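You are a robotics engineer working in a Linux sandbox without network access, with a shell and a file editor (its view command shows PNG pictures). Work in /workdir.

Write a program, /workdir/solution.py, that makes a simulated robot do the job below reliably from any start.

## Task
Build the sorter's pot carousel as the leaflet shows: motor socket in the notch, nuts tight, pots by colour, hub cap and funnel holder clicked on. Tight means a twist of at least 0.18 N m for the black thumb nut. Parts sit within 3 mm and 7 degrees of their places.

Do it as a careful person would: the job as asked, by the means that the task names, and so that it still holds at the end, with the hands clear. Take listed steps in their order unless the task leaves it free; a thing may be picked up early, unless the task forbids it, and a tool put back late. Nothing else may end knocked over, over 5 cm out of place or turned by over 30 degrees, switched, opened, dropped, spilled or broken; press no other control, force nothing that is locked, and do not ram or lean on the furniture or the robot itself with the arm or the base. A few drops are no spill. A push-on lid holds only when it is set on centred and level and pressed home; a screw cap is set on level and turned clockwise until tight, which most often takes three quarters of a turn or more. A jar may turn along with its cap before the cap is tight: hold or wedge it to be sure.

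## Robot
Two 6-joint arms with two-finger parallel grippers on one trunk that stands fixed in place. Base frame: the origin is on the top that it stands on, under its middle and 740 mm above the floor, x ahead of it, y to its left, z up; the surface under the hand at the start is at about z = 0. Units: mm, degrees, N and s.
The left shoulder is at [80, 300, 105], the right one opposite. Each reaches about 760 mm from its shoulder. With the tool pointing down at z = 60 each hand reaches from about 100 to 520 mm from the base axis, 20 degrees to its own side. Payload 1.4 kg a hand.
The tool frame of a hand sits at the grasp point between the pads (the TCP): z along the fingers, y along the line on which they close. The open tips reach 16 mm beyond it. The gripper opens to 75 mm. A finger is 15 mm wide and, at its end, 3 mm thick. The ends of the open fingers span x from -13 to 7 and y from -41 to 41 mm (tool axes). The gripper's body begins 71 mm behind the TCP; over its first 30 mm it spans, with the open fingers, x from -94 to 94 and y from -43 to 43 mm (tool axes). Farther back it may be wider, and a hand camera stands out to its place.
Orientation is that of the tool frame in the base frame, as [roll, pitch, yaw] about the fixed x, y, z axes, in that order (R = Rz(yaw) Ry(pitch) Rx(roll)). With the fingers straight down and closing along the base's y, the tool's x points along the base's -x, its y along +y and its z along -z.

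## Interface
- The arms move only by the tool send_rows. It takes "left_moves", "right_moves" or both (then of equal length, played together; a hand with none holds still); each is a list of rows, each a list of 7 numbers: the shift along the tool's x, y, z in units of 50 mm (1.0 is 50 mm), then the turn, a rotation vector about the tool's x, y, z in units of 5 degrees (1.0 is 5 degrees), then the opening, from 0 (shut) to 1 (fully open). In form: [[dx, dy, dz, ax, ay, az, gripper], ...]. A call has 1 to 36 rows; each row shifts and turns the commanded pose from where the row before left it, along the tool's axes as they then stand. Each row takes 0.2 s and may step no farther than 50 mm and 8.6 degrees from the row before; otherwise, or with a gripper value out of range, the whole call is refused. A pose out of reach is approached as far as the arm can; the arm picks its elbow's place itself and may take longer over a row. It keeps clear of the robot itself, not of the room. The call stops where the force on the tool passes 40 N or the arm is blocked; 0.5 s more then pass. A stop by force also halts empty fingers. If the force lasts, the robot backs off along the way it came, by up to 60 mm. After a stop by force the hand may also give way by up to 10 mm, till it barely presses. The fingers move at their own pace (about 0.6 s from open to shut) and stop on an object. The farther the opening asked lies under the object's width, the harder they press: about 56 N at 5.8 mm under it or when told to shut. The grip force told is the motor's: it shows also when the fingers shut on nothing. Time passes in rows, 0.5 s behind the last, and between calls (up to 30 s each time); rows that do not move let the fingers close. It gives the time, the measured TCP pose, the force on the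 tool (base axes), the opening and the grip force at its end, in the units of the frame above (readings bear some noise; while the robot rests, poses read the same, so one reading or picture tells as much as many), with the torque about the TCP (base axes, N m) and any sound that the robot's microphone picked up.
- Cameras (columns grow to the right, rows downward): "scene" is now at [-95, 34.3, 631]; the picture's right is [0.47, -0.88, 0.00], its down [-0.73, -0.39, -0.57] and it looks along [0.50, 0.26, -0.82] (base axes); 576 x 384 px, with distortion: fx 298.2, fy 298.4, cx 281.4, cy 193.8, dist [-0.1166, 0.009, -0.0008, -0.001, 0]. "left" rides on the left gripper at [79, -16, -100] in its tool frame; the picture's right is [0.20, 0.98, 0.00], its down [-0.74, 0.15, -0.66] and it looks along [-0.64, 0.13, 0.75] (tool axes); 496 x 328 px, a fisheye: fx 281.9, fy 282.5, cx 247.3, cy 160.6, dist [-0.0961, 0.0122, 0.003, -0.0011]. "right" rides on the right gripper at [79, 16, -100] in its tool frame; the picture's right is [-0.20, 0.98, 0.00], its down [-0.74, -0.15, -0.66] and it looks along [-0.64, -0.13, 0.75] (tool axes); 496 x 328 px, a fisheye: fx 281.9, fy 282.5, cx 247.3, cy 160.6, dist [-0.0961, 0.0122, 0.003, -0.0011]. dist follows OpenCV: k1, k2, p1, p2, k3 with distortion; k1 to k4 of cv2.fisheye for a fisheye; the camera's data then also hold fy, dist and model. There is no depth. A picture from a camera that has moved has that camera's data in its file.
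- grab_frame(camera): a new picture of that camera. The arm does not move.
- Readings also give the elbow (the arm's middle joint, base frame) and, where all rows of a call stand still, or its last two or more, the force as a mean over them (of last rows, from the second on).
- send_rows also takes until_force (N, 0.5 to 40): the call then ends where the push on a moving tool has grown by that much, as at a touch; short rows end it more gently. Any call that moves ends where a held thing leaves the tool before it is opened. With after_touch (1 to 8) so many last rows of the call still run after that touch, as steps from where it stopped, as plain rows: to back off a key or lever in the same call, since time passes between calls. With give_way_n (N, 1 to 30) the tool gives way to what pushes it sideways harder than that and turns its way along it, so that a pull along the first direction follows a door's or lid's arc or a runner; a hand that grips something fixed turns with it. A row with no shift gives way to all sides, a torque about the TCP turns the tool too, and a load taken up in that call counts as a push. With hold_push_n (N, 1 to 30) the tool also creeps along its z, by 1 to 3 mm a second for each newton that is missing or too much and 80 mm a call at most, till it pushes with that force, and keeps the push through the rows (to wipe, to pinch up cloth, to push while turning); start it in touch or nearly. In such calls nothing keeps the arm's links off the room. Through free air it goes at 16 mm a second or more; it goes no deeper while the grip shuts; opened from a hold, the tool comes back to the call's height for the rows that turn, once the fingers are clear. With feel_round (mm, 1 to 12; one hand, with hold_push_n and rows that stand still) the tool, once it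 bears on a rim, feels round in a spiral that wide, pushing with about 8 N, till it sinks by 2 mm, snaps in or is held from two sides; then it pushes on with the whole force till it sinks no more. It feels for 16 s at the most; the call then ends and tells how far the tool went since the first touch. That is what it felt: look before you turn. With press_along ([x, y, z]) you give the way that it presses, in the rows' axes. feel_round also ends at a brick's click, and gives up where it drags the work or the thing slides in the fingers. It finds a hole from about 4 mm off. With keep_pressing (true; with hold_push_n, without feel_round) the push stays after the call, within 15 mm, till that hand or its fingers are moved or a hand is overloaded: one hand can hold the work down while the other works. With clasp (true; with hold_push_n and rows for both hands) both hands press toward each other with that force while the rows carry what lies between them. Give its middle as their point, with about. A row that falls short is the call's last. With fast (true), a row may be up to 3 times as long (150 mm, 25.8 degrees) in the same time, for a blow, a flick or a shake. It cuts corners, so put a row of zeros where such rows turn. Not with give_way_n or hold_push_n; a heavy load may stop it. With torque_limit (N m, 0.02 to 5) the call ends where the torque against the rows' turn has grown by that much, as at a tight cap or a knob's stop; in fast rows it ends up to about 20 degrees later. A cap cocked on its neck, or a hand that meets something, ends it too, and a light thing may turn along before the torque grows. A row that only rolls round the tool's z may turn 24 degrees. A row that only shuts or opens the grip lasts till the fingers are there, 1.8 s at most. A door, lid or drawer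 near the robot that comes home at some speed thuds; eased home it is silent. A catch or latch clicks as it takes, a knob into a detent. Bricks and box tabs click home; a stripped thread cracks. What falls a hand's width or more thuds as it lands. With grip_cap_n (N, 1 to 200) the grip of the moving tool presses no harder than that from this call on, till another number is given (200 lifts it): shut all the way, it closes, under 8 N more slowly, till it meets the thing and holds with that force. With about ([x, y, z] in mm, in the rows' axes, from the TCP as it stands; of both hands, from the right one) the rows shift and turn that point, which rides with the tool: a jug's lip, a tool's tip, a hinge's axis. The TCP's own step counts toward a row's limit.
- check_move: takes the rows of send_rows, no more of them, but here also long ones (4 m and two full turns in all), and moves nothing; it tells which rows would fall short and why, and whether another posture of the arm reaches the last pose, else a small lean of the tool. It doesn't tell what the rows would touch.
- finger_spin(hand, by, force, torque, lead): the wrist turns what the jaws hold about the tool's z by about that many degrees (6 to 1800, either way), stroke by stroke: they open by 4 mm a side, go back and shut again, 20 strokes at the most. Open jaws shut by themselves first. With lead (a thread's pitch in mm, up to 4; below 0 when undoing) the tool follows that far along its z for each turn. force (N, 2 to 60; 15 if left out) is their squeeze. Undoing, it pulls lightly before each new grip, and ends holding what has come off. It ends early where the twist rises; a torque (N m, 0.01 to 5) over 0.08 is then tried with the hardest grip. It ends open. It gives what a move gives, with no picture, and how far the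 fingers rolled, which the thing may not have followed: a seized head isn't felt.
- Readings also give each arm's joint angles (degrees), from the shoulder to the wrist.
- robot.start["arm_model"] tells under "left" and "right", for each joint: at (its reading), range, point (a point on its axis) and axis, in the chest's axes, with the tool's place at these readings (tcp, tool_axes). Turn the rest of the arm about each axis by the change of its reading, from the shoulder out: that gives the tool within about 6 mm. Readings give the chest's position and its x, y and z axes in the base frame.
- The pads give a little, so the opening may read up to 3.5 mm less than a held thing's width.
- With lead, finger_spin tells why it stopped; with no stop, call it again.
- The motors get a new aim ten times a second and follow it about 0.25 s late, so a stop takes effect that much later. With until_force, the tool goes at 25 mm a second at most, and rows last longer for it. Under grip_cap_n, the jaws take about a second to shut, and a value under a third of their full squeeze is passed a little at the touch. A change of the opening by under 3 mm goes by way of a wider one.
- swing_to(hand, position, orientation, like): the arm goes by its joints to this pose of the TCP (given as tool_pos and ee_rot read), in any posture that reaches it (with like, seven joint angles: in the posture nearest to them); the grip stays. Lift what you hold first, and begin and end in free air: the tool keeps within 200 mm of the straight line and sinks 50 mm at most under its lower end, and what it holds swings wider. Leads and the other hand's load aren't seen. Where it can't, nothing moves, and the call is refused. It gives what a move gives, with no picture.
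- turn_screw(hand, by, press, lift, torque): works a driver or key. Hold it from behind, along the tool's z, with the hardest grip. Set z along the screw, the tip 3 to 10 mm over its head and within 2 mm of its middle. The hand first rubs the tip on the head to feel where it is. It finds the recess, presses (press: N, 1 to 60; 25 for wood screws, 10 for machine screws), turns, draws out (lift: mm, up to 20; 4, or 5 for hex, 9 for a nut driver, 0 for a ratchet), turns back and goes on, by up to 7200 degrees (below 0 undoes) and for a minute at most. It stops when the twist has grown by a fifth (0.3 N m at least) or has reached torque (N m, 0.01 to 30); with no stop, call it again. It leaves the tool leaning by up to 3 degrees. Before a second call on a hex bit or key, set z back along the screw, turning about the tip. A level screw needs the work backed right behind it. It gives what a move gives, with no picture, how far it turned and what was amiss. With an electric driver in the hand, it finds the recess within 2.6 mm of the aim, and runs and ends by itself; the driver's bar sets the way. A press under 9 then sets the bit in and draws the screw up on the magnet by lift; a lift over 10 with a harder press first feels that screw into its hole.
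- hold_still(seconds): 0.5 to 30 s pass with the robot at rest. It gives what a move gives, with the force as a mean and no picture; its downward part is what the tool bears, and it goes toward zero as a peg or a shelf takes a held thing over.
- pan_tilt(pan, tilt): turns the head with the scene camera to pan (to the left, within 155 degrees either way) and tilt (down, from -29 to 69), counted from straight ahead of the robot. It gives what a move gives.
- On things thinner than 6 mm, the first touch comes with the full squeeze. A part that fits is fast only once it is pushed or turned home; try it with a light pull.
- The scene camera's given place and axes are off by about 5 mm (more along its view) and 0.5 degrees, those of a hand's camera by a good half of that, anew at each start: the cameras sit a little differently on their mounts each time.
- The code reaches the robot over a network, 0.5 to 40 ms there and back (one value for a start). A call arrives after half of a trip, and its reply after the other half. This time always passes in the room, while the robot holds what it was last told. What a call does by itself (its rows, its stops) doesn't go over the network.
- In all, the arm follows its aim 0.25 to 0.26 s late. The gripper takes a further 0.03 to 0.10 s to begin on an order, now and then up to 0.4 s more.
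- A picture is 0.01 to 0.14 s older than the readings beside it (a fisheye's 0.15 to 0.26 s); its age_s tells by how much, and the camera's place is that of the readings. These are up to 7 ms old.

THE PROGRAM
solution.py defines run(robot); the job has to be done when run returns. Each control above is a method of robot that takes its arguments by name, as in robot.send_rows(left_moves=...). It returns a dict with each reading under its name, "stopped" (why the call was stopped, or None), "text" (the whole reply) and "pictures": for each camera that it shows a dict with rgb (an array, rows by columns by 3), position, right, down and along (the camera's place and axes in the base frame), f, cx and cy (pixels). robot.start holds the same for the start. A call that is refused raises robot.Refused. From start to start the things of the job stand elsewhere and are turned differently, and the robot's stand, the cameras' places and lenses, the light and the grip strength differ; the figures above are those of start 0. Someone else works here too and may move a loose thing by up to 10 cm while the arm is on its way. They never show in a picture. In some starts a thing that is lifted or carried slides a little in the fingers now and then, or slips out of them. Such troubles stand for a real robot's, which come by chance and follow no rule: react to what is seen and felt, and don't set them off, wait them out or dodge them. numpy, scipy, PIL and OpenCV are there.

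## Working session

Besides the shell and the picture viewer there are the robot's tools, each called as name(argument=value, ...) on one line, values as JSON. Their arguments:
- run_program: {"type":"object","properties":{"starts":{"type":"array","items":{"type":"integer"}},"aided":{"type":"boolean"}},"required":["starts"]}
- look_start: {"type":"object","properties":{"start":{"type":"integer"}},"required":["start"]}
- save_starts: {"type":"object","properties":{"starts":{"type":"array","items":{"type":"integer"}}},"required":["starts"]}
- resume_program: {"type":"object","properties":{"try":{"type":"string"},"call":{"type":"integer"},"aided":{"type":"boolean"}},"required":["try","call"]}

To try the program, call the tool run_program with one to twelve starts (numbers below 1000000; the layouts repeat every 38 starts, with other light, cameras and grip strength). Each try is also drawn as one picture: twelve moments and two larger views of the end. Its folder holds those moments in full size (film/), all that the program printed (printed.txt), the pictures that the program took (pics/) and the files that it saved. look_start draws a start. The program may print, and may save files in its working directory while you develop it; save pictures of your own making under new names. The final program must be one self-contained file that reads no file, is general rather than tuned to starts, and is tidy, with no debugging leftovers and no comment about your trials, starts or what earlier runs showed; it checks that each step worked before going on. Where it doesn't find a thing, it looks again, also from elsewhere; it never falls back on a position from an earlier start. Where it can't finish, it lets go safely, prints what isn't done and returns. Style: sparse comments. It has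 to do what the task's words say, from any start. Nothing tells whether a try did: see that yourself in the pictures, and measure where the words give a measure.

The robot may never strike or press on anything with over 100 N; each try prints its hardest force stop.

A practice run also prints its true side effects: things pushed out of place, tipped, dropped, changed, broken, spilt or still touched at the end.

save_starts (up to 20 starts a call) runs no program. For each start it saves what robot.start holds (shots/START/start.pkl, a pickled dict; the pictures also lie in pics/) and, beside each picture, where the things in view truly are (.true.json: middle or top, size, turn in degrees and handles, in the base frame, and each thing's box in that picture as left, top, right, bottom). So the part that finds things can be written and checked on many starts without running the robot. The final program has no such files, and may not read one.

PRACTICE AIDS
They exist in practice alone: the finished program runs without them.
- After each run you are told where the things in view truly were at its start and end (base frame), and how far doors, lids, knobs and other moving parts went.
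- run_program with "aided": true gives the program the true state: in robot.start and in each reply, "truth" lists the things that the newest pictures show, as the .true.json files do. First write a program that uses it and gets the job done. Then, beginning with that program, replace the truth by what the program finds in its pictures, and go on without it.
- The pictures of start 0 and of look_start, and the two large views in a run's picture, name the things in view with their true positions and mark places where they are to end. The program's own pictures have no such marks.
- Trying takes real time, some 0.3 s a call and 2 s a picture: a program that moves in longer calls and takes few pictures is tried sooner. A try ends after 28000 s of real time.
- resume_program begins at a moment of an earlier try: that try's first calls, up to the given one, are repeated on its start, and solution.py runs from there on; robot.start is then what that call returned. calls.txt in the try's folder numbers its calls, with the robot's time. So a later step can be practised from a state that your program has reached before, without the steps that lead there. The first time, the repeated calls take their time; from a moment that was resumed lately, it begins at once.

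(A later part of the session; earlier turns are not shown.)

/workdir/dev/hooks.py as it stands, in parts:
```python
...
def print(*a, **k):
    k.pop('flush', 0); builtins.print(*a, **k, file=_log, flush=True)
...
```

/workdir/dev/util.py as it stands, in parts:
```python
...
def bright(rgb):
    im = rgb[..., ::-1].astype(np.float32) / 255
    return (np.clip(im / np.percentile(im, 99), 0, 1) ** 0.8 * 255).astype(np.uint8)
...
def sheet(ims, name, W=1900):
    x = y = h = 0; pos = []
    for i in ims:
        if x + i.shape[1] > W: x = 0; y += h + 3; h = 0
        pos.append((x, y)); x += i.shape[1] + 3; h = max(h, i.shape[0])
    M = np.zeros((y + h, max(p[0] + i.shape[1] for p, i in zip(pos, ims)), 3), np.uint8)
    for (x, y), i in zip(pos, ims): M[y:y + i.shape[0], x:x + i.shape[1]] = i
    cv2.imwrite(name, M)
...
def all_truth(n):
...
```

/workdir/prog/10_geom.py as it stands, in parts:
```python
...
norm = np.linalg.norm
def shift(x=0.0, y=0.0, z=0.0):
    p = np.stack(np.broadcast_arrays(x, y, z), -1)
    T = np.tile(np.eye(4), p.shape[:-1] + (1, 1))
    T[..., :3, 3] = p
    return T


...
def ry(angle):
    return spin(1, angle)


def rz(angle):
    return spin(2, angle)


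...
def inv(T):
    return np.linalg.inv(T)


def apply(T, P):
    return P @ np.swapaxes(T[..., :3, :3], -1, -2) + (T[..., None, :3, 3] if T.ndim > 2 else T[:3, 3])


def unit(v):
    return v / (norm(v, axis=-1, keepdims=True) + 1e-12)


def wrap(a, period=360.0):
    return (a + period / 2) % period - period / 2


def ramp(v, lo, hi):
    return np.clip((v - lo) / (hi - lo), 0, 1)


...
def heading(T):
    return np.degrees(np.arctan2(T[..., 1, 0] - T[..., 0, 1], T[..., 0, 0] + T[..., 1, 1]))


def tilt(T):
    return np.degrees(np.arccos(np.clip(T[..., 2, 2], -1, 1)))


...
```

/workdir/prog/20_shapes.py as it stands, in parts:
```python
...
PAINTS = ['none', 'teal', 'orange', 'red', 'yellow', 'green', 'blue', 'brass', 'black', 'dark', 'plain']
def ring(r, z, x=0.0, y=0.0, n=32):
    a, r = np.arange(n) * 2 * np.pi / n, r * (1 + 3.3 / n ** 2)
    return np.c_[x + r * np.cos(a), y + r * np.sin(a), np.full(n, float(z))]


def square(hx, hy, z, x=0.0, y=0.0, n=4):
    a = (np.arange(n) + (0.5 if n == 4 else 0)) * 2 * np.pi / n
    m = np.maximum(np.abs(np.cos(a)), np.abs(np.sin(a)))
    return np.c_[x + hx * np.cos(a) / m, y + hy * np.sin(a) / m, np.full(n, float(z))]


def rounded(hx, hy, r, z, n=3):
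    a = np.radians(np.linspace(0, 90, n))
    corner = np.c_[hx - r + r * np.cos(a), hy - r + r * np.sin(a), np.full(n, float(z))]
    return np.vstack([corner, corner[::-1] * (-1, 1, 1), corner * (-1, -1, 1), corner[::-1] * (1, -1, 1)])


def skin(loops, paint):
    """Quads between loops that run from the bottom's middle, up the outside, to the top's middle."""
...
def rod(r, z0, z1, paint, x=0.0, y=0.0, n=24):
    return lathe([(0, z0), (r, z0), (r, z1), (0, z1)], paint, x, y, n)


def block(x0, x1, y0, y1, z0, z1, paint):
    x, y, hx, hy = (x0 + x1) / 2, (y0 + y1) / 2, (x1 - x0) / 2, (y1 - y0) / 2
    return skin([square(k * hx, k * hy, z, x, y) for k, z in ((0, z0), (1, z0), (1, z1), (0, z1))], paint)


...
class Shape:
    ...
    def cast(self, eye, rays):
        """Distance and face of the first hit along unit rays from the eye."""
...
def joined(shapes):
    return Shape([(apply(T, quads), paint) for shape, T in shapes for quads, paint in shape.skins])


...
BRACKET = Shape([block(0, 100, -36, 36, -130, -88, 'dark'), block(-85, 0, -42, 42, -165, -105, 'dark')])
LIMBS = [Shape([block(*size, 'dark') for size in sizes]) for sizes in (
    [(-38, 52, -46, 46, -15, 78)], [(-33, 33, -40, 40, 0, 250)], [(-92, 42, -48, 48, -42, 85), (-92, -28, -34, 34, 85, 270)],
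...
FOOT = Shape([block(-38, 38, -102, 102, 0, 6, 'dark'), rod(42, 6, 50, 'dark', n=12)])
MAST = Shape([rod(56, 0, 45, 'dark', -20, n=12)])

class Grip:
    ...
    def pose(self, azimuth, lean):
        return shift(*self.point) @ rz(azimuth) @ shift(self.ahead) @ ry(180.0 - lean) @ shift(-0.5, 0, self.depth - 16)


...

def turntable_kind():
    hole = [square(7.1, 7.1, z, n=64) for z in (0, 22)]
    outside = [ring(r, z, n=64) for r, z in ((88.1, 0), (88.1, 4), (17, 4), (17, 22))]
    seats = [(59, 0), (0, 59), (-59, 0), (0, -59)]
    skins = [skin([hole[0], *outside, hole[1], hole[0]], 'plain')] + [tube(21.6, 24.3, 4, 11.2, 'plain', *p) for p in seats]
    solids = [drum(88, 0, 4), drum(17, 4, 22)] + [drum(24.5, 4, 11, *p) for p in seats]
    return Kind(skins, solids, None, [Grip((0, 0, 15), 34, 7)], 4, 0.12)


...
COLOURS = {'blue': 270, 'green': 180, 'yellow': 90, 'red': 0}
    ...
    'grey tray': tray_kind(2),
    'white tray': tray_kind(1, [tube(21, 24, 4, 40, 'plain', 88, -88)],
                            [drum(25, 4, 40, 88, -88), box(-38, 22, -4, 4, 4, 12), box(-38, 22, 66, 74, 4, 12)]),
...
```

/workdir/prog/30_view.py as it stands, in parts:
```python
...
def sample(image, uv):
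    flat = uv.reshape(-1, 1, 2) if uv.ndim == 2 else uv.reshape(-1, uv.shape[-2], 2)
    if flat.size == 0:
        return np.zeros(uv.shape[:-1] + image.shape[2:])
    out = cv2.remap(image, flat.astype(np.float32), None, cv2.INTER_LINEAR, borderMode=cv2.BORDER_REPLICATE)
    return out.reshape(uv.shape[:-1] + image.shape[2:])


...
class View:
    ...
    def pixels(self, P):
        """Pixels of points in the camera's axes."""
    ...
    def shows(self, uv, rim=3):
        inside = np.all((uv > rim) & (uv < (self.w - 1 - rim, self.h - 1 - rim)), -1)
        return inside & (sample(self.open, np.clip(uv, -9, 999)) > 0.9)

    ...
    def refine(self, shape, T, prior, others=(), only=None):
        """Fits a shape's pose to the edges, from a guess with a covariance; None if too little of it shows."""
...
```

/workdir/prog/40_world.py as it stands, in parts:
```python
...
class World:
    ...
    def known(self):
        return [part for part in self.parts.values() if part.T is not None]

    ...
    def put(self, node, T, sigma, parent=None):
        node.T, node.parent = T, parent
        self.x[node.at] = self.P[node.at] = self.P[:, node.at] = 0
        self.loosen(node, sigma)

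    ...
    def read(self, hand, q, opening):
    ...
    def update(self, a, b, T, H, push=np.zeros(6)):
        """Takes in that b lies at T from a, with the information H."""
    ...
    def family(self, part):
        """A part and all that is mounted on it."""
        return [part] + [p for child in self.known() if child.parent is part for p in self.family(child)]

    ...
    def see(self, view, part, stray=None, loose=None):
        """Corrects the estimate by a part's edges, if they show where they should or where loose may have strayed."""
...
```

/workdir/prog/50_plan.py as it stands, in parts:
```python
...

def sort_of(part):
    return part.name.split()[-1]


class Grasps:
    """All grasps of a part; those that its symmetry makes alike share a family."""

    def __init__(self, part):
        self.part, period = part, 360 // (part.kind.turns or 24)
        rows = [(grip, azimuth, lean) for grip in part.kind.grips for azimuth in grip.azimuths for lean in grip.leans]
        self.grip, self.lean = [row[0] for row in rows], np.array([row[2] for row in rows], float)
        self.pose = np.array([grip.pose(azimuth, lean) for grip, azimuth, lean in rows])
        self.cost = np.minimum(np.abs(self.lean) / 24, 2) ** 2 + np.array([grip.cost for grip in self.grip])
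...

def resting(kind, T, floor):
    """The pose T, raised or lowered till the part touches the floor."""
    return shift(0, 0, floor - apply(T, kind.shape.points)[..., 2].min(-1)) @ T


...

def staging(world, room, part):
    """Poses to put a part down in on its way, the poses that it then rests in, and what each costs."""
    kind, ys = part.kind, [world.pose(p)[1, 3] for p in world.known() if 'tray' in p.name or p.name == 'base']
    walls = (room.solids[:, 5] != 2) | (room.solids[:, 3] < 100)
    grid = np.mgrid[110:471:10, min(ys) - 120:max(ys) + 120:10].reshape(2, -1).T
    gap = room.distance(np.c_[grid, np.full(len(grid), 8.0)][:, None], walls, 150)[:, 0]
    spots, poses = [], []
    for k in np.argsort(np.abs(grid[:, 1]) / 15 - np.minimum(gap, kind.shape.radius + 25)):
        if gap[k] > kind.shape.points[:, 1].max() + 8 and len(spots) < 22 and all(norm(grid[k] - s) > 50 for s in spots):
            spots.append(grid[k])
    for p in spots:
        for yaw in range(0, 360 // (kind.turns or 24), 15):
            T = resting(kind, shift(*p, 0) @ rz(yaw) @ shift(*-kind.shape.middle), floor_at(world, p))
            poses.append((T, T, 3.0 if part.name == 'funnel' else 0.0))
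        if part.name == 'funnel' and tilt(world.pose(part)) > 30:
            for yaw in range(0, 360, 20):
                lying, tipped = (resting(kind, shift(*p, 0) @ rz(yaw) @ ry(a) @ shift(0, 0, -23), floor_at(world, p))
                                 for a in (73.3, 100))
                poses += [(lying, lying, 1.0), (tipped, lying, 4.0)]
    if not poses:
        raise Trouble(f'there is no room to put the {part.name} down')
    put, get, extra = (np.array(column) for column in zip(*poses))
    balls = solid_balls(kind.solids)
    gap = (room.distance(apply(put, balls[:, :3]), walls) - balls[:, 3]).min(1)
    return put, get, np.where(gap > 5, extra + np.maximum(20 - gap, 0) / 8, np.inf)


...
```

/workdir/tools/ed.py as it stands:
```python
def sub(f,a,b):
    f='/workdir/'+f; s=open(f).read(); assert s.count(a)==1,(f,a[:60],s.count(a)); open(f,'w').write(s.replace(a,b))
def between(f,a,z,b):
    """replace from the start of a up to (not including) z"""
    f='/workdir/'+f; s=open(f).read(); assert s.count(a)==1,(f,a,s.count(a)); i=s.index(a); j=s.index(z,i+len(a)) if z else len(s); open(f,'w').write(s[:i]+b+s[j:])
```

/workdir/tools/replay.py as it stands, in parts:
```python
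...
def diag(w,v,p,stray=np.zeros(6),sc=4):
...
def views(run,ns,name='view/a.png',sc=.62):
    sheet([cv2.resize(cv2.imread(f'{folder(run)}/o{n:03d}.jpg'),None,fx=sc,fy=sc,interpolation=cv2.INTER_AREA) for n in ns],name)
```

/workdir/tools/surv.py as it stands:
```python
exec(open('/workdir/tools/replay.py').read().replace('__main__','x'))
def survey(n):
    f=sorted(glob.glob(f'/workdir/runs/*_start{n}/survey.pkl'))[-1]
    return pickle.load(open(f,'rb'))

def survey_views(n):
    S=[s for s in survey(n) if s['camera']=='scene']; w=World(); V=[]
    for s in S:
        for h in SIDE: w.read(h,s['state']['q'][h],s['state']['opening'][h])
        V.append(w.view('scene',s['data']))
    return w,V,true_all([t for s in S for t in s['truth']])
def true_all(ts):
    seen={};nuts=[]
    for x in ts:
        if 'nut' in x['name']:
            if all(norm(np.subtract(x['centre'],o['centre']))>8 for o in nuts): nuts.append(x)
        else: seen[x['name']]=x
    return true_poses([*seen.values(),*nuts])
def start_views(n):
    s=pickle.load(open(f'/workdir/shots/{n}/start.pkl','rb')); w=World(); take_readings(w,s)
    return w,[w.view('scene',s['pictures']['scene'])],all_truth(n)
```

View /workdir/view/a.png

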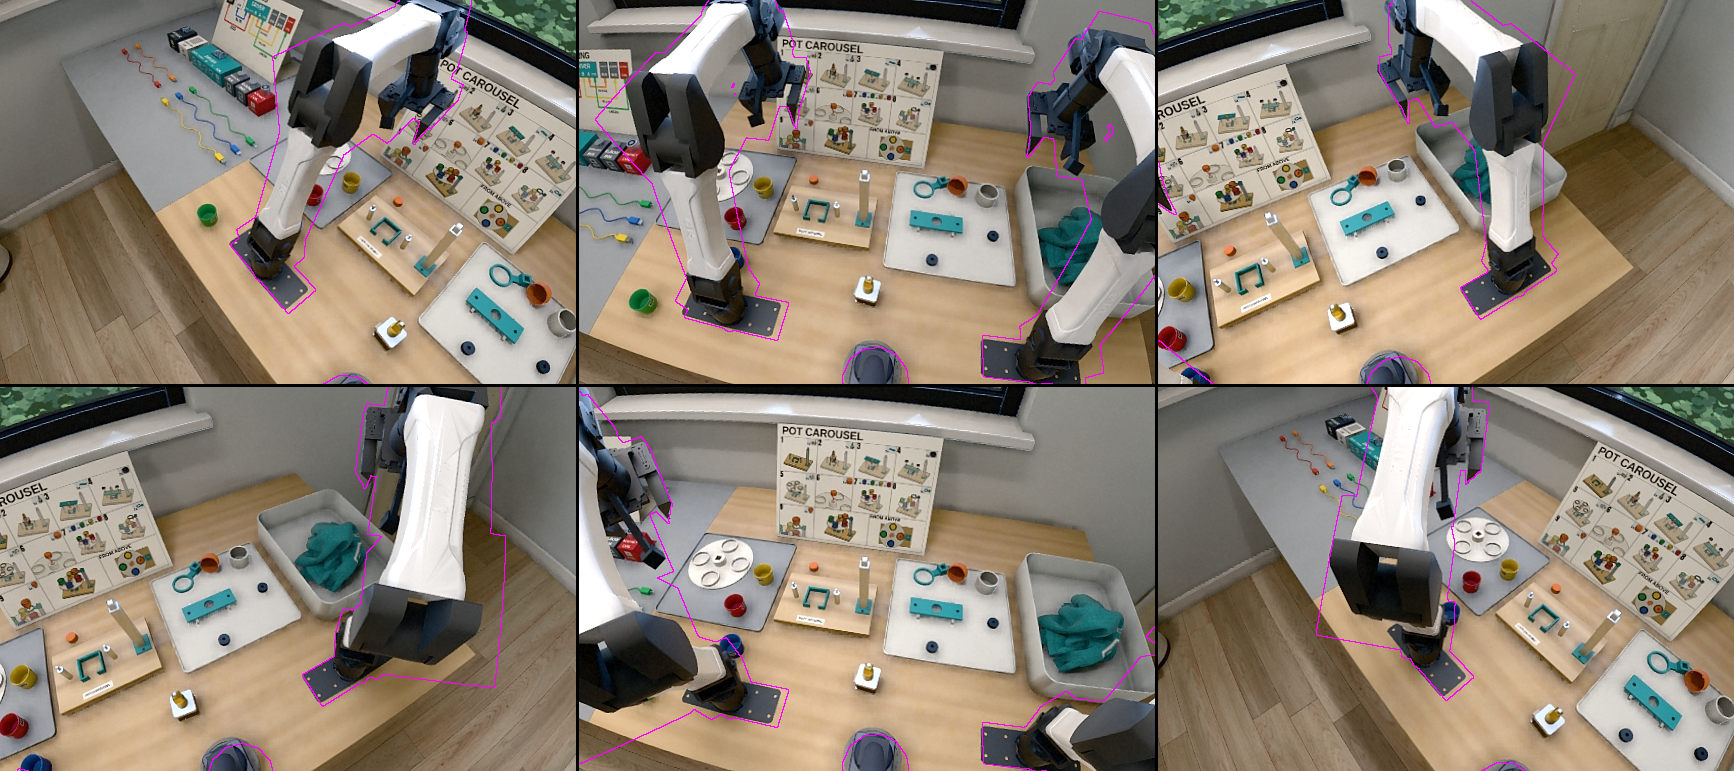

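```bash
cd /workdir && export OMP_NUM_THREADS=1 OPENBLAS_NUM_THREADS=1 && python3 - <<'E'
exec(open('tools/ed.py').read())
between('prog/20_shapes.py',"LIMBS = [Shape(","MAST =","""LIMBS = [Shape([skin([rounded(k * hx, k * hy, k * 14, z, 2) + (x, 0, 0)
                      for k, (z, x, hx, hy) in zip([0, *[1] * len(rows), 0], [rows[0], *rows, rows[-1]])], 'dark')]) for rows in (
    [(-15, 0, 34, 34), (30, 15, 38, 38), (68, 20, 25, 38)], [(0, 0, 30, 34), (110, 0, 25, 26), (250, 0, 30, 34)],
    [(-36, 0, 22, 38), (0, -15, 48, 42), (50, -45, 46, 40), (110, -60, 28, 32), (270, -60, 30, 32)],
    [(-34, 0, 34, 40), (100, 0, 34, 40)], [(-34, 0, 58, 36), (45, 0, 58, 36)])]
FOOT = Shape([block(-39, 39, -103, 103, 0, 5, 'dark'), rod(36, 5, 50, 'dark', n=12)])
""")
sub('prog/20_shapes.py',"MAST = Shape([rod(56, 0, 45, 'dark', -20, n=12)])","MAST = Shape([rod(62, 0, 40, 'dark', -20, n=12)])")
open('prog/45_find.py','w').write('''

# ---------------------------------------------------------------- finding things anywhere

RESTS = {'funnel': [(0, 360), (180, 360), (73.3, 20)], 'motor': [(0, 360)]}
BERTHS = {'plate': (-8, 35, 12, 30), 'funnel': (88, -88, 8, 14)}
RIMS = {'leaflet': ([shift(x) @ ry(-63) for x in (495, 520, 545)], [rounded(148, 210, 1, 0, 2)], ry(63) @ shift(0, 0, -148) ),
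        'basket': ([shift(0, 0, 80)], [rounded(170, 130, 25, 0, 4)], shift(0, 0, -80)),
        'tray': ([shift(0, 0, 8)], [rounded(140, 145, 12, 0)], shift(0, 0, -8)),
        'turntable': ([shift(0, 0, 7)], [ring(88, 0)], shift(0, 0, -3))}


def sort_of(part):
    return part.name.split()[-1]


def blur(image, sigma):
    return cv2.GaussianBlur(image.astype(np.float32), (0, 0), sigma)


def correlate(image, template):
    return cv2.matchTemplate(image.astype(np.float32), template.astype(np.float32), cv2.TM_CCORR)


def resting(shape, T, floor):
    """The pose T, raised or lowered till the shape touches the floor."""
    return shift(0, 0, floor - apply(T, shape.points)[..., 2].min(-1)) @ T


def floor_at(world, p, part=None):
    """The height of what lies under a point, and how far it is from there to a tray's rim."""
    floor, rim = 0.0, 99.0
    for tray in world.known():
        if sort_of(tray) == 'tray':
            at = apply(inv(world.pose(tray)), np.r_[p[:2], 0])[:2]
            outside = (np.abs(at) - (139, 144)).max()
            floor, rim = 4.0 if outside < 0 else floor, min(rim, abs(outside))
            if tray.name == 'white tray' and part and part.name in BERTHS:
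                *middle, height, reach = BERTHS[part.name]
                floor = height if norm(at - middle) < reach else floor
    return floor, rim


def on_level(eye, rays, z):
    return eye + rays * ((z - eye[2]) / np.minimum(rays[..., 2], -1e-3))[..., None]


def edge_chart(world, views, plane, step=3.0):
    """The edges of all views laid on a plane: its grid, their doubled directions, and where any view shows it."""
    grid = np.dstack(np.meshgrid(np.arange(-150, 801, step), np.arange(-900, 1001, step), [0.0]))
    total, seen = np.zeros((*grid.shape[:2], 2), np.float32), np.zeros(grid.shape[:2], np.float32)
    for view in views:
        C = apply(inv(world.pose(world.camera(view))) @ plane, grid)
        uv, coarse = view.pixels(C), C[::4, ::4].reshape(-1, 3)
        free = cast(world.scene(view), unit(coarse))[0] > norm(coarse, axis=1) - 25
        free = cv2.resize(free.reshape(C[::4, ::4].shape[:2]).astype(np.float32), C.shape[1::-1])
        shown = view.shows(uv) & (free > 0.95) & (C[..., 2] > 0.3 * norm(C, axis=2))
        tone = blur(sample(view.tone, np.clip(uv, -9, 999)), 0.7)
        gx, gy = cv2.Sobel(tone, -1, 1, 0) / 4, cv2.Sobel(tone, -1, 0, 1) / 4
        power = np.sqrt((gx * gx + gy * gy).sum(2)) + 1e-6
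        total += np.dstack([(gx * gx - gy * gy).sum(2), (2 * gx * gy).sum(2)]) * (shown / power / (power + 0.06))[..., None]
        seen += shown
    return grid, total / np.maximum(seen, 1)[..., None], np.minimum(seen, 1)


def find_by_rim(world, views, part):
    """Scores and poses for a thing with no colour of its own, by its rim among the edges."""
    planes, loops, offset = RIMS[sort_of(part)]
    found = []
    for plane in planes:
        grid, edges, seen = edge_chart(world, views, plane)
        step = grid[0, 1, 0] - grid[0, 0, 0]
        for yaw in {'leaflet': [0], 'turntable': [0]}.get(part.name, range(-9, 10, 3)):
            A = apply(rz(yaw), loops[0])[:, :2] / step
            n = int(np.abs(A).max()) + 4
            template = np.zeros((2 * n + 1, 2 * n + 1, 3), np.float32)
            for a, b in zip(A, np.roll(A, 1, 0)):
                x, y = unit(b - a)
                cv2.line(template, *(tuple(np.round(p + n).astype(int).tolist()) for p in (a, b)), (y * y - x * x, -2 * x * y, 1))
            template = blur(template, 0.9) / template[..., 2].sum()
            score = cv2.filter2D(edges[..., 0], -1, template[..., 0], borderType=cv2.BORDER_CONSTANT)
            score += cv2.filter2D(edges[..., 1], -1, template[..., 1], borderType=cv2.BORDER_CONSTANT)
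            score /= 0.3 + 0.7 * cv2.filter2D(seen, -1, template[..., 2], borderType=cv2.BORDER_CONSTANT)
            for _ in range(4):
                at = np.unravel_index(np.argmax(score), score.shape)
                found.append((score[at], plane @ shift(*grid[at]) @ rz(yaw) @ offset))
                score[norm(grid - grid[at], axis=2) < 60] = 0
    return sorted(found, key=lambda f: -f[0])


class Patch:
    """A small square picture of a paint's key round a point in the room, less what known things account for."""
    SIZE, MORE = 20, 12

    def __init__(self, world, view, scene, paint, point, reach):
        self.camera, self.paint = world.pose(world.camera(view)), PAINTS.index(paint)
        centre = apply(inv(self.camera), point)
        step = max(reach / norm(centre) / (self.SIZE - 5), 0.5 / view.f[0])
        right = unit(np.cross((0, 1, 0), centre))
        grid = np.arange(-self.SIZE - self.MORE, self.SIZE + self.MORE + 1) * step
        self.rays = unit(unit(centre) + grid[None, :, None] * right + grid[:, None, None] * np.cross(unit(centre), right))
        uv, self.soft = view.pixels(self.rays), max(1 / (step * view.f[0]), 0.6)
        dist, paints = (a.reshape(uv.shape[:2]) for a in cast(scene, self.rays.reshape(-1, 3))[:2])
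        taken = cv2.dilate((paints == self.paint).astype(np.uint8), np.ones((3, 3)), iterations=int(2 * self.soft + 1))
        self.valid = view.shows(uv) & (dist > norm(centre) - 0.5 * reach) & (taken == 0)
        self.key = sample(view.key(paint), np.clip(uv, -9, 999)) * self.valid

    def match(self, shape, T, anchor, slide):
        """How well the shape's paint covers the key, the share of it in sight, and its pose, slid by up to so many cells."""
        rays = self.rays[self.MORE:-self.MORE, self.MORE:-self.MORE]
        dist, paints = cast([(shape, inv(self.camera) @ T)], rays.reshape(-1, 3))[:2]
        painted = (paints == self.paint).reshape(rays.shape[:2])
        model, around = blur(painted, self.soft), blur(painted, 2 + self.soft) > 0.04
        cut = slice(self.MORE - slide, len(self.key) - self.MORE + slide)
        key, valid = self.key[cut, cut], self.valid[cut, cut]
        both, shown = correlate(key, model), np.maximum(correlate(valid, model ** 2), 0) + 1e-3
        share = shown / ((model ** 2).sum() + 0.01)
        score = both / np.sqrt(shown * (np.maximum(correlate(key ** 2, around), 0) + 1e-3)) * ramp(both / shown, 0.1, 0.45)
        i, j = np.unravel_index(np.argmax(score * ramp(share, 0.1, 0.6)), score.shape)
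        ray = self.camera[:3, :3] @ self.rays[self.SIZE + self.MORE - slide + i, self.SIZE + self.MORE - slide + j]
        at = apply(T, anchor)
        return score[i, j], min(share[i, j], 1.0), shift(*on_level(self.camera[:3, 3], ray, at[2]) - at) @ T


def find_by_paint(world, views, part, shape, allowed):
    """Scores and poses for a coloured part: tries its ways to rest on each blob, then checks them in all views."""
    paint, found = part.kind.paint, []
    painted = shape.faces[shape.paint == PAINTS.index(paint)].reshape(-1, 3)
    anchor = (painted.min(0) + painted.max(0)) / 2
    reach = norm(painted - anchor, axis=1).max()
    step = {0: 360, 1: 12, 2: 12}.get(part.kind.turns)
    rests = [resting(shape, rz(yaw) @ ry(lean) @ shift(*-anchor), 0)
             for lean, step in RESTS.get(part.name, [(0, step)]) for yaw in range(0, 360 // (part.kind.turns or 1), step)]
    height = np.mean([apply(T, anchor)[2] for T in rests])
    scenes = [world.scene(view, world.family(part)) for view in views]
    for view, scene in zip(views, scenes):
        camera, key = world.pose(world.camera(view)), blur(view.key(paint) * view.open, 1.0)
        v, u = (2 * a for a in np.nonzero(key[::2, ::2] > 0.25))
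        order = np.argsort(-key[v, u] - blur(key, 4)[v, u])[::1 + len(u) // 3000]
        rays = view.rays(np.c_[u, v][order])
        seeds = on_level(camera[:3, 3], rays @ camera[:3, :3].T, height + 2)
        dist, paints = cast(scene, rays)[:2]
        seeds = seeds[allowed(seeds) & (dist > norm(seeds - camera[:3, 3], axis=1) - reach / 2) & (paints != PAINTS.index(paint))]
        for _ in range(14):
            if not len(seeds):
                break
            seed, seeds = seeds[0], seeds[norm(seeds - seeds[0], axis=1) > max(reach, 25)]
            patch, matches = Patch(world, view, scene, paint, seed, reach), []
            ray = unit(seed - camera[:3, 3])
            for T in rests:
                floor = floor_at(world, on_level(camera[:3, 3], ray, apply(T, anchor)[2] + 6), part)[0]
                at = on_level(camera[:3, 3], ray, apply(T, anchor)[2] + floor)
                matches.append(patch.match(shape, shift(*at[:2], floor) @ T, anchor, Patch.MORE))
            found += sorted(((score * ramp(share, 0.1, 0.6), T) for score, share, T in matches), key=lambda f: -f[0])[:2]
    checked = []
    for first, T in sorted(found, key=lambda f: -f[0])[:10]:
        score, share = np.array([Patch(world, view, scene, paint, apply(T, anchor), reach).match(shape, T, anchor, 5)[:2]
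                                 for view, scene in zip(views, scenes)]).T
        checked.append(((first * 0.5 + score @ share ** 2) / (0.7 + share @ share), T))
    return sorted(checked, key=lambda f: -f[0])
''')
between('prog/50_plan.py',"def sort_of(part):","class Grasps:","")
between('prog/50_plan.py',"def resting(kind, T, floor):","def staging(","")
s=open('prog/50_plan.py').read().replace("resting(kind,","resting(kind.shape,").replace("floor_at(world, p))","floor_at(world, p)[0])"); open('prog/50_plan.py','w').write(s)
sub('prog/45_find.py',"ry(63) @ shift(0, 0, -148) )","ry(90) @ shift(0, 0, -148))")
E
cat > /tmp/t1.py <<'E'
exec(open('tools/surv.py').read())
for n in map(int,sys.argv[1:]):
    w,V,TP=survey_views(n) if n>=38 else start_views(n); A=all_truth(n); A.update(TP)
    for k in ('leaflet','basket','white tray','turntable'):
        t=time.time(); F=find_by_rim(w,V,w.parts[k]); out=[]
        for s,T in F:
            if all(norm(T[:3,3]-o[:3,3])>50 for _,o in out): out.append((s,T))
        print(n,k,f'{time.time()-t:.1f}s',' | '.join(f'{s:.2f} {(T[:3,3]-A[k][:3,3]).round()} {heading(T):.0f}' for s,T in out[:3]))
        if k!='turntable': w.put(w.parts[k],A[k] if k!='leaflet' else F[0][1],np.ones(6))
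E
python3 /tmp/t1.py 45 38 52
```

```text
45 leaflet 0.8s 0.54 [11.  3. 10.] 0 | 0.46 [199. 561. 331.] 0 | 0.46 [158. 516. 347.] 0
45 basket 0.6s 0.56 [2. 0. 0.] 0 | 0.44 [-82. 825.   0.] -3 | 0.39 [  5. 825.   0.] 0
45 white tray 0.5s 0.61 [  1. 574.   0.] 0 | 0.58 [1. 4. 0.] 0 | 0.51 [ 31. 289.   0.] 0
45 turntable 0.3s 0.51 [ 5. 14.  0.] 0 | 0.30 [ -121. -1024.     0.] 0 | 0.28 [-127. -835.    0.] 0
38 leaflet 0.7s 0.53 [ 9. -1. 10.] 0 | 0.44 [ 193. -196.  323.] 0 | 0.41 [174. 383. 333.] 0
38 basket 0.5s 0.46 [8. 1. 0.] 0 | 0.37 [-79. 796.   0.] 0 | 0.36 [287. 496.   0.] 9
38 white tray 0.5s 0.55 [ 10. 569.   0.] 0 | 0.52 [10. -1.  0.] 0 | 0.46 [-272.  572.    0.] 0
38 turntable 0.3s 0.48 [14.  9.  0.] 0 | 0.30 [-124. -387.    0.] 0 | 0.30 [ 227. -456.    0.] 0
52 leaflet 0.8s 0.59 [7. 3. 2.] 0 | 0.45 [172. 510. 325.] 0 | 0.43 [ 193. -168.  317.] 0
52 basket 0.6s 0.57 [-4.  3.  0.] 0 | 0.41 [269. 501.   0.] -3 | 0.39 [  5. 813.   0.] 0
52 white tray 0.6s 0.58 [ -5. 562.   0.] 0 | 0.52 [-2.  1.  0.] 0 | 0.47 [-284.  562.    0.] 0
52 turntable 0.3s 0.58 [-1.  2.  0.] 0 | 0.33 [ -82. -277.    0.] 0 | 0.30 [-130. -859.    0.] 0
```

```bash
cd /workdir && export OMP_NUM_THREADS=1 OPENBLAS_NUM_THREADS=1 && python3 - <<'E'
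exec(open('tools/ed.py').read())
between('prog/45_find.py',"RIMS = {","def sort_of","""RIMS = {'leaflet': ([shift(x) @ ry(-63) for x in (500, 520, 540)], rounded(148, 210, 1, 0, 2), ry(90) @ shift(0, 0, -148), [0]),
        'basket': ([shift(0, 0, 80)], rounded(170, 130, 25, 0, 4), shift(0, 0, -80), range(-9, 10, 3)),
        'tray': ([shift(0, 0, 8)], rounded(140, 145, 12, 0), shift(0, 0, -8), range(-8, 9, 2)),
        'turntable': ([shift(0, 0, 7)], ring(88, 0), shift(0, 0, -7), [0])}


""")
between('prog/45_find.py',"def edge_chart(","class Patch:",'''def edge_chart(world, views, plane, step):
    """All views laid on a plane: its grid, the edges' doubled directions, the brightness, and where any view shows it."""
    grid = np.dstack(np.meshgrid(np.arange(-60, 750, step), np.arange(-900, 901, step), [0.0]))
    total, seen = np.zeros((*grid.shape[:2], 3), np.float32), np.zeros(grid.shape[:2], np.float32)
    for view in views:
        C = apply(inv(world.pose(world.camera(view))) @ plane, grid)
        uv, coarse = view.pixels(C), C[::4, ::4].reshape(-1, 3)
        free = cast(world.scene(view), unit(coarse))[0] > norm(coarse, axis=1) - 25
        free = cv2.resize(free.reshape(C[::4, ::4].shape[:2]).astype(np.float32), C.shape[1::-1])
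        shown = view.shows(uv) & (free > 0.95) & (C[..., 2] > 0.3 * norm(C, axis=2))
        tone = blur(sample(view.tone, np.clip(uv, -9, 999)), 0.7)
        gx, gy = cv2.Sobel(tone, -1, 1, 0) / 4, cv2.Sobel(tone, -1, 0, 1) / 4
        power = np.sqrt((gx * gx + gy * gy).sum(2)) + 1e-6
        weight = 1 / power / (power + 0.06)
        total += np.dstack([(gx * gx - gy * gy).sum(2) * weight, 2 * (gx * gy).sum(2) * weight, tone[..., 0]]) * shown[..., None]
        seen += shown
    return grid, *np.moveaxis(total / np.maximum(seen, 1)[..., None], 2, 0), np.minimum(seen, 1)


def find_by_rim(world, views, part, step=3.0):
    """Scores, poses and brightness for a thing with no colour of its own, by its rim among the edges."""
    planes, loop, offset, yaws = RIMS[sort_of(part)]
    found, n = [], int(norm(loop, axis=1).max() / step) + 4
    for plane in planes:
        grid, cosine, sine, light, seen = edge_chart(world, views, plane, step)
        level = np.abs(apply(plane, grid + offset[:3, 3])[..., 2]) < 15
        for yaw in yaws:
            A, sides = apply(rz(yaw), loop)[:, :2] / step, np.zeros((4, 2 * n + 1, 2 * n + 1, 3), np.float32)
            for a, b in zip(A, np.roll(A, 1, 0)):
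                x, y = unit(b - a)
                cv2.line(sides[round(np.arctan2(y, x) * 2 / np.pi) % 4], *np.round([a + n, b + n]).astype(int).tolist(),
                         (y * y - x * x, -2 * x * y, 1))
            scores = []
            for side in sides:
                c, s, shown = (cv2.filter2D(chart, -1, blur(side[..., k], 0.9) / side[..., 2].sum(), borderType=cv2.BORDER_CONSTANT)
                               for k, chart in enumerate((cosine, sine, seen)))
                scores.append((c + s + 0.05) / (0.25 + 0.8 * shown))
            score = (np.mean(scores, 0) + np.min(scores, 0)) / 2 * level
            for _ in range(3):
                at = np.unravel_index(np.argmax(score), score.shape)
                near = norm(grid - grid[at], axis=2) < 130
                found.append((score[at], plane @ shift(*grid[at]) @ rz(yaw) @ offset, np.median(light[near & (seen > 0)])))
                score[near] = 0
    return sorted(found, key=lambda f: -f[0])


''')
E
sed -i 's/for s,T in F:/for s,T,b in F:/; s/out.append((s,T))/out.append(((s,b),T))/; s/{s:.2f} {(T/{s[0]:.2f} b{s[1]:.2f} {(T/' /tmp/t1.py; python3 /tmp/t1.py 45 38 52 41 47 55 58 62 2>&1 | cut -c1-150
```

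```text
numpy/_core/fromnumeric.py:3860: RuntimeWarning: Mean o
  return _methods._mean(a, axis=axis, dtype=dtype,
numpy/_core/_methods.py:144: RuntimeWarning: invalid va
  ret = ret.dtype.type(ret / rcount)
45 leaflet 0.8s 0.50 b0.81 [11.  3. 10.] 0 | 0.18 b0.64 [ 30. 426.   7.] 0 | 0.14 b0.54 [  12. -417.   12.] 0
45 basket 0.7s 0.50 b0.38 [2. 0. 0.] 0 | 0.35 b0.79 [-79. 825.   0.] -3 | 0.30 b0.99 [-91. 315.   0.] 0
45 white tray 0.9s 0.60 b0.81 [  1. 574.   0.] 0 | 0.49 b0.81 [ 31. 289.   0.] 0 | 0.46 b0.98 [4. 4. 0.] 0
45 turntable 0.2s 0.51 b0.84 [ 8. 14. -4.] 0 | 0.28 b0.26 [ -121. -1021.    -4.] 0 | 0.26 b0.65 [ 227. -448.   -4.] 0
38 leaflet 0.7s 0.52 b0.90 [ 9. -1. 10.] 0 | 0.29 b0.57 [-12. 407.   7.] 0 | 0.25 b0.75 [  9. 200.  10.] 0
38 basket 0.7s 0.41 b0.52 [ 8. -2.  0.] 0 | 0.33 b0.80 [-76. 796.   0.] 0 | 0.27 b0.87 [-82. 541.   0.] 0
38 white tray 0.9s 0.51 b0.82 [  7. 569.   0.] -2 | 0.46 b1.03 [10. -1.  0.] 0 | 0.33 b0.90 [ 10. 281.   0.] 0
38 turntable 0.2s 0.49 b0.83 [14.  6. -4.] 0 | 0.29 b0.82 [-124. -387.   -4.] 0 | 0.28 b0.52 [-121. -867.   -4.] 0
52 leaflet 0.8s 0.56 b0.88 [ 6.  3. -1.] 0 | 0.16 b0.60 [ -9. 744.  10.] 0 | 0.15 b0.56 [ 23. 429.  -6.] 0
52 basket 0.8s 0.50 b0.49 [-1.  6.  0.] 0 | 0.30 b0.87 [269. 504.   0.] -3 | 0.28 b0.71 [ 86. 813.   0.] 0
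52 white tray 1.0s 0.59 b0.80 [ -8. 562.   0.] 0 | 0.53 b0.98 [-5.  4.  0.] -2 | 0.33 b0.83 [ -8. 277.   0.] 0
52 turntable 0.3s 0.57 b0.78 [-1.  2. -4.] 0 | 0.32 b0.77 [ -79. -277.   -4.] 0 | 0.27 b0.67 [ 221. -451.   -4.] 0
41 leaflet 0.8s 0.50 b0.89 [ 9. 24.  7.] 0 | 0.31 b0.69 [-13. 894.   4.] 0 | 0.14 b0.67 [-13. 441.   4.] 0
41 basket 0.8s 0.49 b0.36 [ 14. -10.   0.] 0 | 0.38 b0.74 [-91. 836.   0.] 0 | 0.35 b0.79 [-88. 332.   0.] 0
41 white tray 0.9s 0.58 b0.80 [ -2. 561.   0.] 0 | 0.56 b0.83 [ 7. -3.  0.] 0 | 0.32 b0.84 [ 22. 279.   0.] 0
41 turntable 0.2s 0.52 b0.81 [ 8.  4. -4.] 0 | 0.29 b0.54 [ 32. 421.  -4.] 0 | 0.28 b0.23 [ -109. -1061.    -4.] 0
47 leaflet 0.8s 0.50 b0.90 [10.  0. 12.] 0 | 0.27 b0.56 [  2. 423.  -4.] 0 | 0.14 b0.77 [  1. 204.  -6.] 0
47 basket 0.8s 0.50 b0.38 [ 5. -7.  0.] 0 | 0.31 b0.80 [-73. 809.   0.] 3 | 0.30 b1.02 [-85. 305.   0.] 0
47 white tray 1.0s 0.62 b1.04 [ 4. -3.  0.] 0 | 0.52 b0.82 [  7. 573.   0.] -2 | 0.34 b0.81 [ 34. 282.   0.] 0
47 turntable 0.3s 0.45 b0.84 [14. 13. -4.] 0 | 0.28 b0.59 [ 227. -419.   -4.] 0 | 0.28 b0.30 [ -118. -1016.    -4.] 0
55 leaflet 0.8s 0.51 b0.83 [ 4.  9. -4.] 0 | 0.15 b0.59 [ 19. 411. -14.] 0 | 0.14 b0.55 [ -10. -411.    7.] 0
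55 basket 0.8s 0.43 b0.38 [-7. 15.  0.] 0 | 0.33 b0.79 [-91. 822.   0.] 0 | 0.32 b0.87 [-94. 318.   0.] 0
55 white tray 1.0s 0.58 b0.80 [-17. 565.   0.] 0 | 0.55 b0.93 [-11.  10.   0.] 0 | 0.46 b0.84 [  4. 286.   0.] 0
55 turntable 0.3s 0.51 b0.81 [-7.  8. -4.] 0 | 0.26 b0.44 [-127. -859.   -4.] 0 | 0.25 b0.55 [  98. -862.   -4.] 0
58 leaflet 0.9s 0.52 b0.76 [ 6. 12.  2.] 0 | 0.27 b0.59 [ -9. 894.  12.] 0 | 0.20 b0.48 [   9. -408.    7.] 0
58 basket 0.8s 0.53 b0.47 [-1.  5.  0.] 0 | 0.38 b0.78 [-97. 845.   0.] 0 | 0.34 b0.87 [-94. 341.   0.] 0
58 white tray 1.0s 0.60 b0.79 [ -5. 564.   0.] 0 | 0.51 b0.88 [-2.  6.  0.] 0 | 0.34 b0.78 [ 25. 285.   0.] 0
58 turntable 0.3s 0.59 b0.78 [ 2.  4. -4.] 0 | 0.28 b0.51 [ 35. 427.  -4.] 0 | 0.27 b0.46 [-127. -863.   -4.] 0
62 leaflet 0.7s 0.55 b0.85 [ 4.  3. -4.] 0 | 0.22 b0.59 [  4. 423.  -4.] 0 | 0.16 b0.55 [ -10. -222.    7.] 0
62 basket 0.8s 0.50 b0.37 [-7.  6.  0.] 0 | 0.34 b0.94 [-94. 318.   0.] -3 | 0.30 b0.83 [266. 504.   0.] -3
62 white tray 0.9s 0.58 b0.84 [-11. 547.   0.] 2 | 0.54 b1.00 [-5.  4.  0.] 0 | 0.30 b0.78 [  4. 355.   0.] 8
62 turntable 0.2s 0.62 b0.85 [-8. -1. -4.] 0 | 0.27 b0.87 [  10. -526.   -4.] 0 | 0.27 b0.80 [ -59. -289.   -4.] 0
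```

```bash
cd /workdir && export OMP_NUM_THREADS=1 OPENBLAS_NUM_THREADS=1 && cat > /tmp/t2.py <<'E'
exec(open('tools/surv.py').read())
R={}
for n in range(38):
    w,V,A=start_views(n); v=V[0]; back=inv(w.pose(w.camera(v)))
    def col(T,P):
        C=apply(back@T,np.array(P,float)); ok=v.shows(v.pixels(C))&(cast(w.scene(v),unit(C))[3]<0)
        if ok.sum()<5: return np.full(3,np.nan)
        return np.median(sample(v.hsv,v.pixels(C[ok])),0)
    g=np.mgrid[-120:121:12,-120:121:12,4:5].reshape(3,-1).T
    for k,c in (('white',col(A['white tray'],g)),('grey',col(A['grey tray'],g)),('wood',col(shift(130,A['plate'][1,3]+250,0),g*(.3,1,0))),('turn',col(A['turntable'],g*(.5,.5,1))),('board',col(A['base'],g*(.6,.5,5)))):
        R.setdefault(k,[]).append(c)
for k,c in R.items(): print(k,'h',np.nanpercentile(np.array(c)[:,0],[0,50,100]),'s',np.nanpercentile(np.array(c)[:,1],[0,50,100]),'v',np.nanpercentile(np.array(c)[:,2],[0,50,100]))
E
python3 /tmp/t2.py
```

```text
white h [ 24.33  47.06 220.37] s [0.02 0.06 0.21] v [0.75 1.05 1.13]
grey h [ 24.92 206.6  248.58] s [0.03 0.09 0.17] v [0.68 0.84 1.07]
wood h [28.09 31.84 35.85] s [0.27 0.38 0.48] v [0.87 1.02 1.12]
turn h [ 19.    37.   294.65] s [0.01 0.07 0.19] v [0.88 1.15 1.28]
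board h [28.22 32.07 37.55] s [0.23 0.31 0.41] v [0.84 0.97 1.13]
```

```bash
cd /workdir && export OMP_NUM_THREADS=1 OPENBLAS_NUM_THREADS=1 && python3 - <<'E'
exec(open('tools/ed.py').read())
sub('prog/45_find.py',"the edges' doubled directions, the brightness, and","the edges' doubled directions, the saturation, and")
sub('prog/45_find.py',"""        tone = blur(sample(view.tone, np.clip(uv, -9, 999)), 0.7)
""","""        tone, saturation = blur(sample(view.tone, np.clip(uv, -9, 999)), 0.7), sample(view.hsv, np.clip(uv, -9, 999))[..., 1]
""")
sub('prog/45_find.py',"2 * (gx * gy).sum(2) * weight, tone[..., 0]])","2 * (gx * gy).sum(2) * weight, saturation])")
sub('prog/45_find.py','''def find_by_rim(world, views, part, step=3.0):
    """Scores, poses and brightness for''','''def find_by_rim(world, views, part, allowed, step=3.0):
    """Scores and poses for''')
sub('prog/45_find.py',"grid, cosine, sine, light, seen","grid, cosine, sine, saturation, seen")
sub('prog/45_find.py',"        level = np.abs(apply(plane, grid + offset[:3, 3])[..., 2]) < 15\n","""        places = apply(plane, grid + offset[:3, 3])
        coloured = cv2.blur(ramp(saturation, 0.18, 0.32) * seen, (n, n)) / (cv2.blur(seen, (n, n)) + 0.01)
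        fitting = allowed(places) * (np.abs(places[..., 2]) < 15) * (1 - 0.6 * ramp(coloured, 0.45, 0.85))
""")
sub('prog/45_find.py',"/ 2 * level","/ 2 * fitting")
between('prog/45_find.py',"                near = norm(grid - grid[at], axis=2) < 130","    return sorted(found","""                found.append((score[at], plane @ shift(*grid[at]) @ rz(yaw) @ offset))
                score[norm(grid - grid[at], axis=2) < 130] = 0
""")
open('prog/45_find.py','a').write('''

def doubts(world, part, T):
    """How far off a part that was found may be: it lies flat unless it is at a tray's rim or stands on a point."""
    rim = floor_at(world, apply(T, part.kind.shape.middle), part)[1]
    loose = not part.kind.rough and part.name != 'base' and rim < part.kind.shape.radius + 8
    lean = 10 if loose else 5 if part.name == 'funnel' else 0.3
    return np.array([9, 9, 6 if part.name == 'leaflet' else 3 if loose else 0.7, lean, lean, 3 if part.kind.rough else 9])


def find(world, views, part, near=None, barred=()):
    """Looks for a part all over the views, or near a point, and enters it in the estimate. Tells whether it is there."""
    def allowed(P):
        ok = (P[..., 0] > -40) & (P[..., 0] < 660) & (np.hypot(P[..., 0] - 60, np.abs(P[..., 1]) - 300) < 680)
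        if near is not None:
            ok &= norm(P[..., :2] - near[:2], axis=-1) < 170
        for p, radius in barred:
            ok &= norm(P[..., :2] - p[:2], axis=-1) > radius
        return ok

    family = world.family(part)
    shape = joined([(p.kind.shape, np.eye(4) if p is part else world.between(part, p)[0]) for p in family])
    if part.kind.paint:
        found = [f for f in find_by_paint(world, views, part, shape, allowed)[:4] if f[0] > 0.42]
    else:
        found = [f for f in find_by_rim(world, views, part, allowed)[:1] if f[0] > 0.3]
        if part.name == 'turntable':
            found = [(score, shift(0, 0, floor_at(world, T[:3, 3])[0]) @ T @ rz(yaw)) for score, T in found for yaw in range(0, 90, 9)]
    best = (0.0, None)
    for score, T in found:
        R, fits = np.kron(np.eye(2), T[:3, :3]), []
        for view in views:
            camera = world.pose(world.camera(view))
            fit = view.refine(shape, inv(camera) @ T, R.T @ np.diag(np.square(doubts(world, part, T) * 0.6)) @ R,
                              world.scene(view, family))
            fits += [(fit.count, fit.score, camera @ fit.T)] if fit and fit.count else []
        total = score + sum(count * value for count, value, _ in fits) / (sum(f[0] for f in fits) + 10)
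        if total > best[0]:
            best = total, T
            count, value, fitted = max(fits, key=lambda f: f[0] * f[1] ** 3, default=(0, 0, T))
            if value > 0.6:
                best = total, shift(*fitted[:2, 3] - T[:2, 3], 0) @ T @ rz(heading(inv(T) @ fitted) if part.kind.turns else 0)
    if best[1] is None:
        return 0
    world.put(part, best[1], doubts(world, part, best[1]))
    for view in views:
        world.see(view, part)
    return best[0]


def survey(world, views):
    """Finds all that is not known yet, the big things first, as they hide and carry the small ones."""
    parts = world.parts
    for name in ['turntable', 'grey tray', 'white tray', 'basket', 'leaflet', 'base', 'plate', 'holder', 'funnel',
                 *(f'{colour} pot' for colour in COLOURS), 'cap', 'motor', 'first nut', 'second nut']:
        part, table = parts[name], parts['turntable']
        if part.T is None:
            trays = [(world.pose(p)[:3, 3], 255) for p in world.known() if sort_of(p) == 'tray']
            near = world.pose(table)[:3, 3] if name == 'grey tray' and table.T is not None else None
            part.total = find(world, views, part, near, trays if sort_of(part) in ('tray', 'basket') else ())
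            if near is not None:
                find(world, views, table, near)
''')
E
cat > /tmp/t3.py <<'E'
exec(open('tools/surv.py').read())
from multiprocessing import Pool
def one(n):
    w,V,TP=survey_views(n) if n>=38 else start_views(n); A=all_truth(n); A.update(TP); t=time.time()
    survey(w,V) if 0 else SURVEY(w,V)
    out=[]; mid=lambda k,T:apply(T,w.parts[k].kind.shape.middle)
    off=np.median([mid(p.name,w.pose(p))-mid(p.name,A[p.name]) for p in w.known() if p.name in A and 'nut' not in p.name],0)
    for k,p in w.parts.items():
        ks=[x for x in A if x==k or 'nut' in x and 'nut' in k]
        if p.T is None:
            if k in A:
                v=V[0]; C=apply(inv(w.pose(w.camera(v))),mid(k,A[k]))[None]; vis=n>=38 or v.shows(v.pixels(C))[0] and cast(w.scene(v),unit(C))[0][0]>norm(C)-30
                if vis: out.append(f'{k}:MISS')
            continue
        if not ks: out.append(f'{k}:? {p.total:.2f}'); continue
        x=min(ks,key=lambda x:norm(mid(k,w.pose(p))-mid(k,A[x]))); e=mid(k,w.pose(p))-mid(k,A[x])-off
        a=wrap(heading(w.pose(p))-heading(A[x]),90 if k=='motor' else 360/p.kind.turns) if p.kind.turns else 0
        if k=='funnel': a=tilt(w.pose(p))-tilt(A[x])
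        if norm(e)>(25 if k=='leaflet' else 9) or abs(a)>7 or ALL: out.append(f'{k}:{e.round()} {a:.0f}d s{p.total:.2f}')
    return f'{n} {time.time()-t:.0f}s off{off.round()} low {min((round(p.total,2),p.name) for p in w.known() if not p.kind.rough)} '+'; '.join(out)
ALL='-a' in sys.argv
with Pool(2) as P:
    for r in P.imap(one,[int(a) for a in sys.argv[1:] if a!='-a']): print(r,flush=True)
E
sed -i 's/^def survey(n):/SURVEY=survey\ndef survey(n):/' tools/surv.py; python3 /tmp/t3.py -a 45 52
```

```text
45 44s off[ 2. -1. -0.] low (np.float64(0.94), 'motor') base:[ 1.  0. -4.] 1d s1.40; motor:[191. 269.   4.] 6d s0.94; plate:[ 3. -2. -6.] -0d s1.60; turntable:[ 0.  2. -0.] -0d s1.47; holder:[-1. -1. -2.] 1d s1.53; funnel:[ 0. -1. -1.] 3d s1.49; first nut:[-207.  475.   -4.] 0d s1.16; second nut:[-208.  446.   -4.] 0d s1.17; cap:[-3. -0.  0.] 0d s1.51; blue pot:MISS; green pot:MISS; yellow pot:[-1.  1.  0.] 0d s1.57; red pot:[-2.  1.  0.] 0d s1.46; grey tray:[ 0.  2. -1.] -0d s1.59; white tray:[-3. -0.  1.] -0d s1.34; basket:[ 0. -4.  0.] -0d s1.34; leaflet:[-5. 12. 10.] -0d s1.49
52 39s off[ 4.  3. -0.] low (np.float64(0.88), 'red pot') base:[ 1. -0. -4.] 0d s1.31; motor:[241. 357.   4.] -30d s0.91; plate:[-1. -3.  1.] 0d s1.56; turntable:[0. 2. 0.] -1d s1.47; holder:[-0. -3. -0.] 1d s1.54; funnel:[ 2. -5. -2.] 3d s1.47; first nut:[-150.  407.   -5.] 0d s0.93; second nut:[-174.  394.   -5.] 0d s1.01; cap:[-2.  0.  0.] 0d s1.36; blue pot:[-1.  1.  0.] 0d s1.50; green pot:MISS; yellow pot:[-0.  1. -0.] 0d s1.56; red pot:[169. 252.  -4.] 0d s0.88; grey tray:[-1.  1. -0.] 0d s1.55; white tray:[ 1. -7. -1.] 0d s1.33; basket:[ 2. -8.  0.] -0d s1.37; leaflet:[-5. -2. 13.] -1d s1.43
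```

```bash
cd /workdir && export OMP_NUM_THREADS=1 OPENBLAS_NUM_THREADS=1 && cat > /tmp/t4.py <<'E'
exec(open('tools/surv.py').read())
ims=[]
for n,i in ((45,4),(52,1)):
    w,V,TP=survey_views(n); v=V[i]
    k=lambda *p:(np.dstack([v.key(x) for x in p])*255).astype(np.uint8)
    ims+=[bright(v.rgb),k('blue','green','red'),k('black','brass','orange')]
sheet(ims,'view/a.png',1800)
E
python3 /tmp/t4.py
```

```text
(no output)
```

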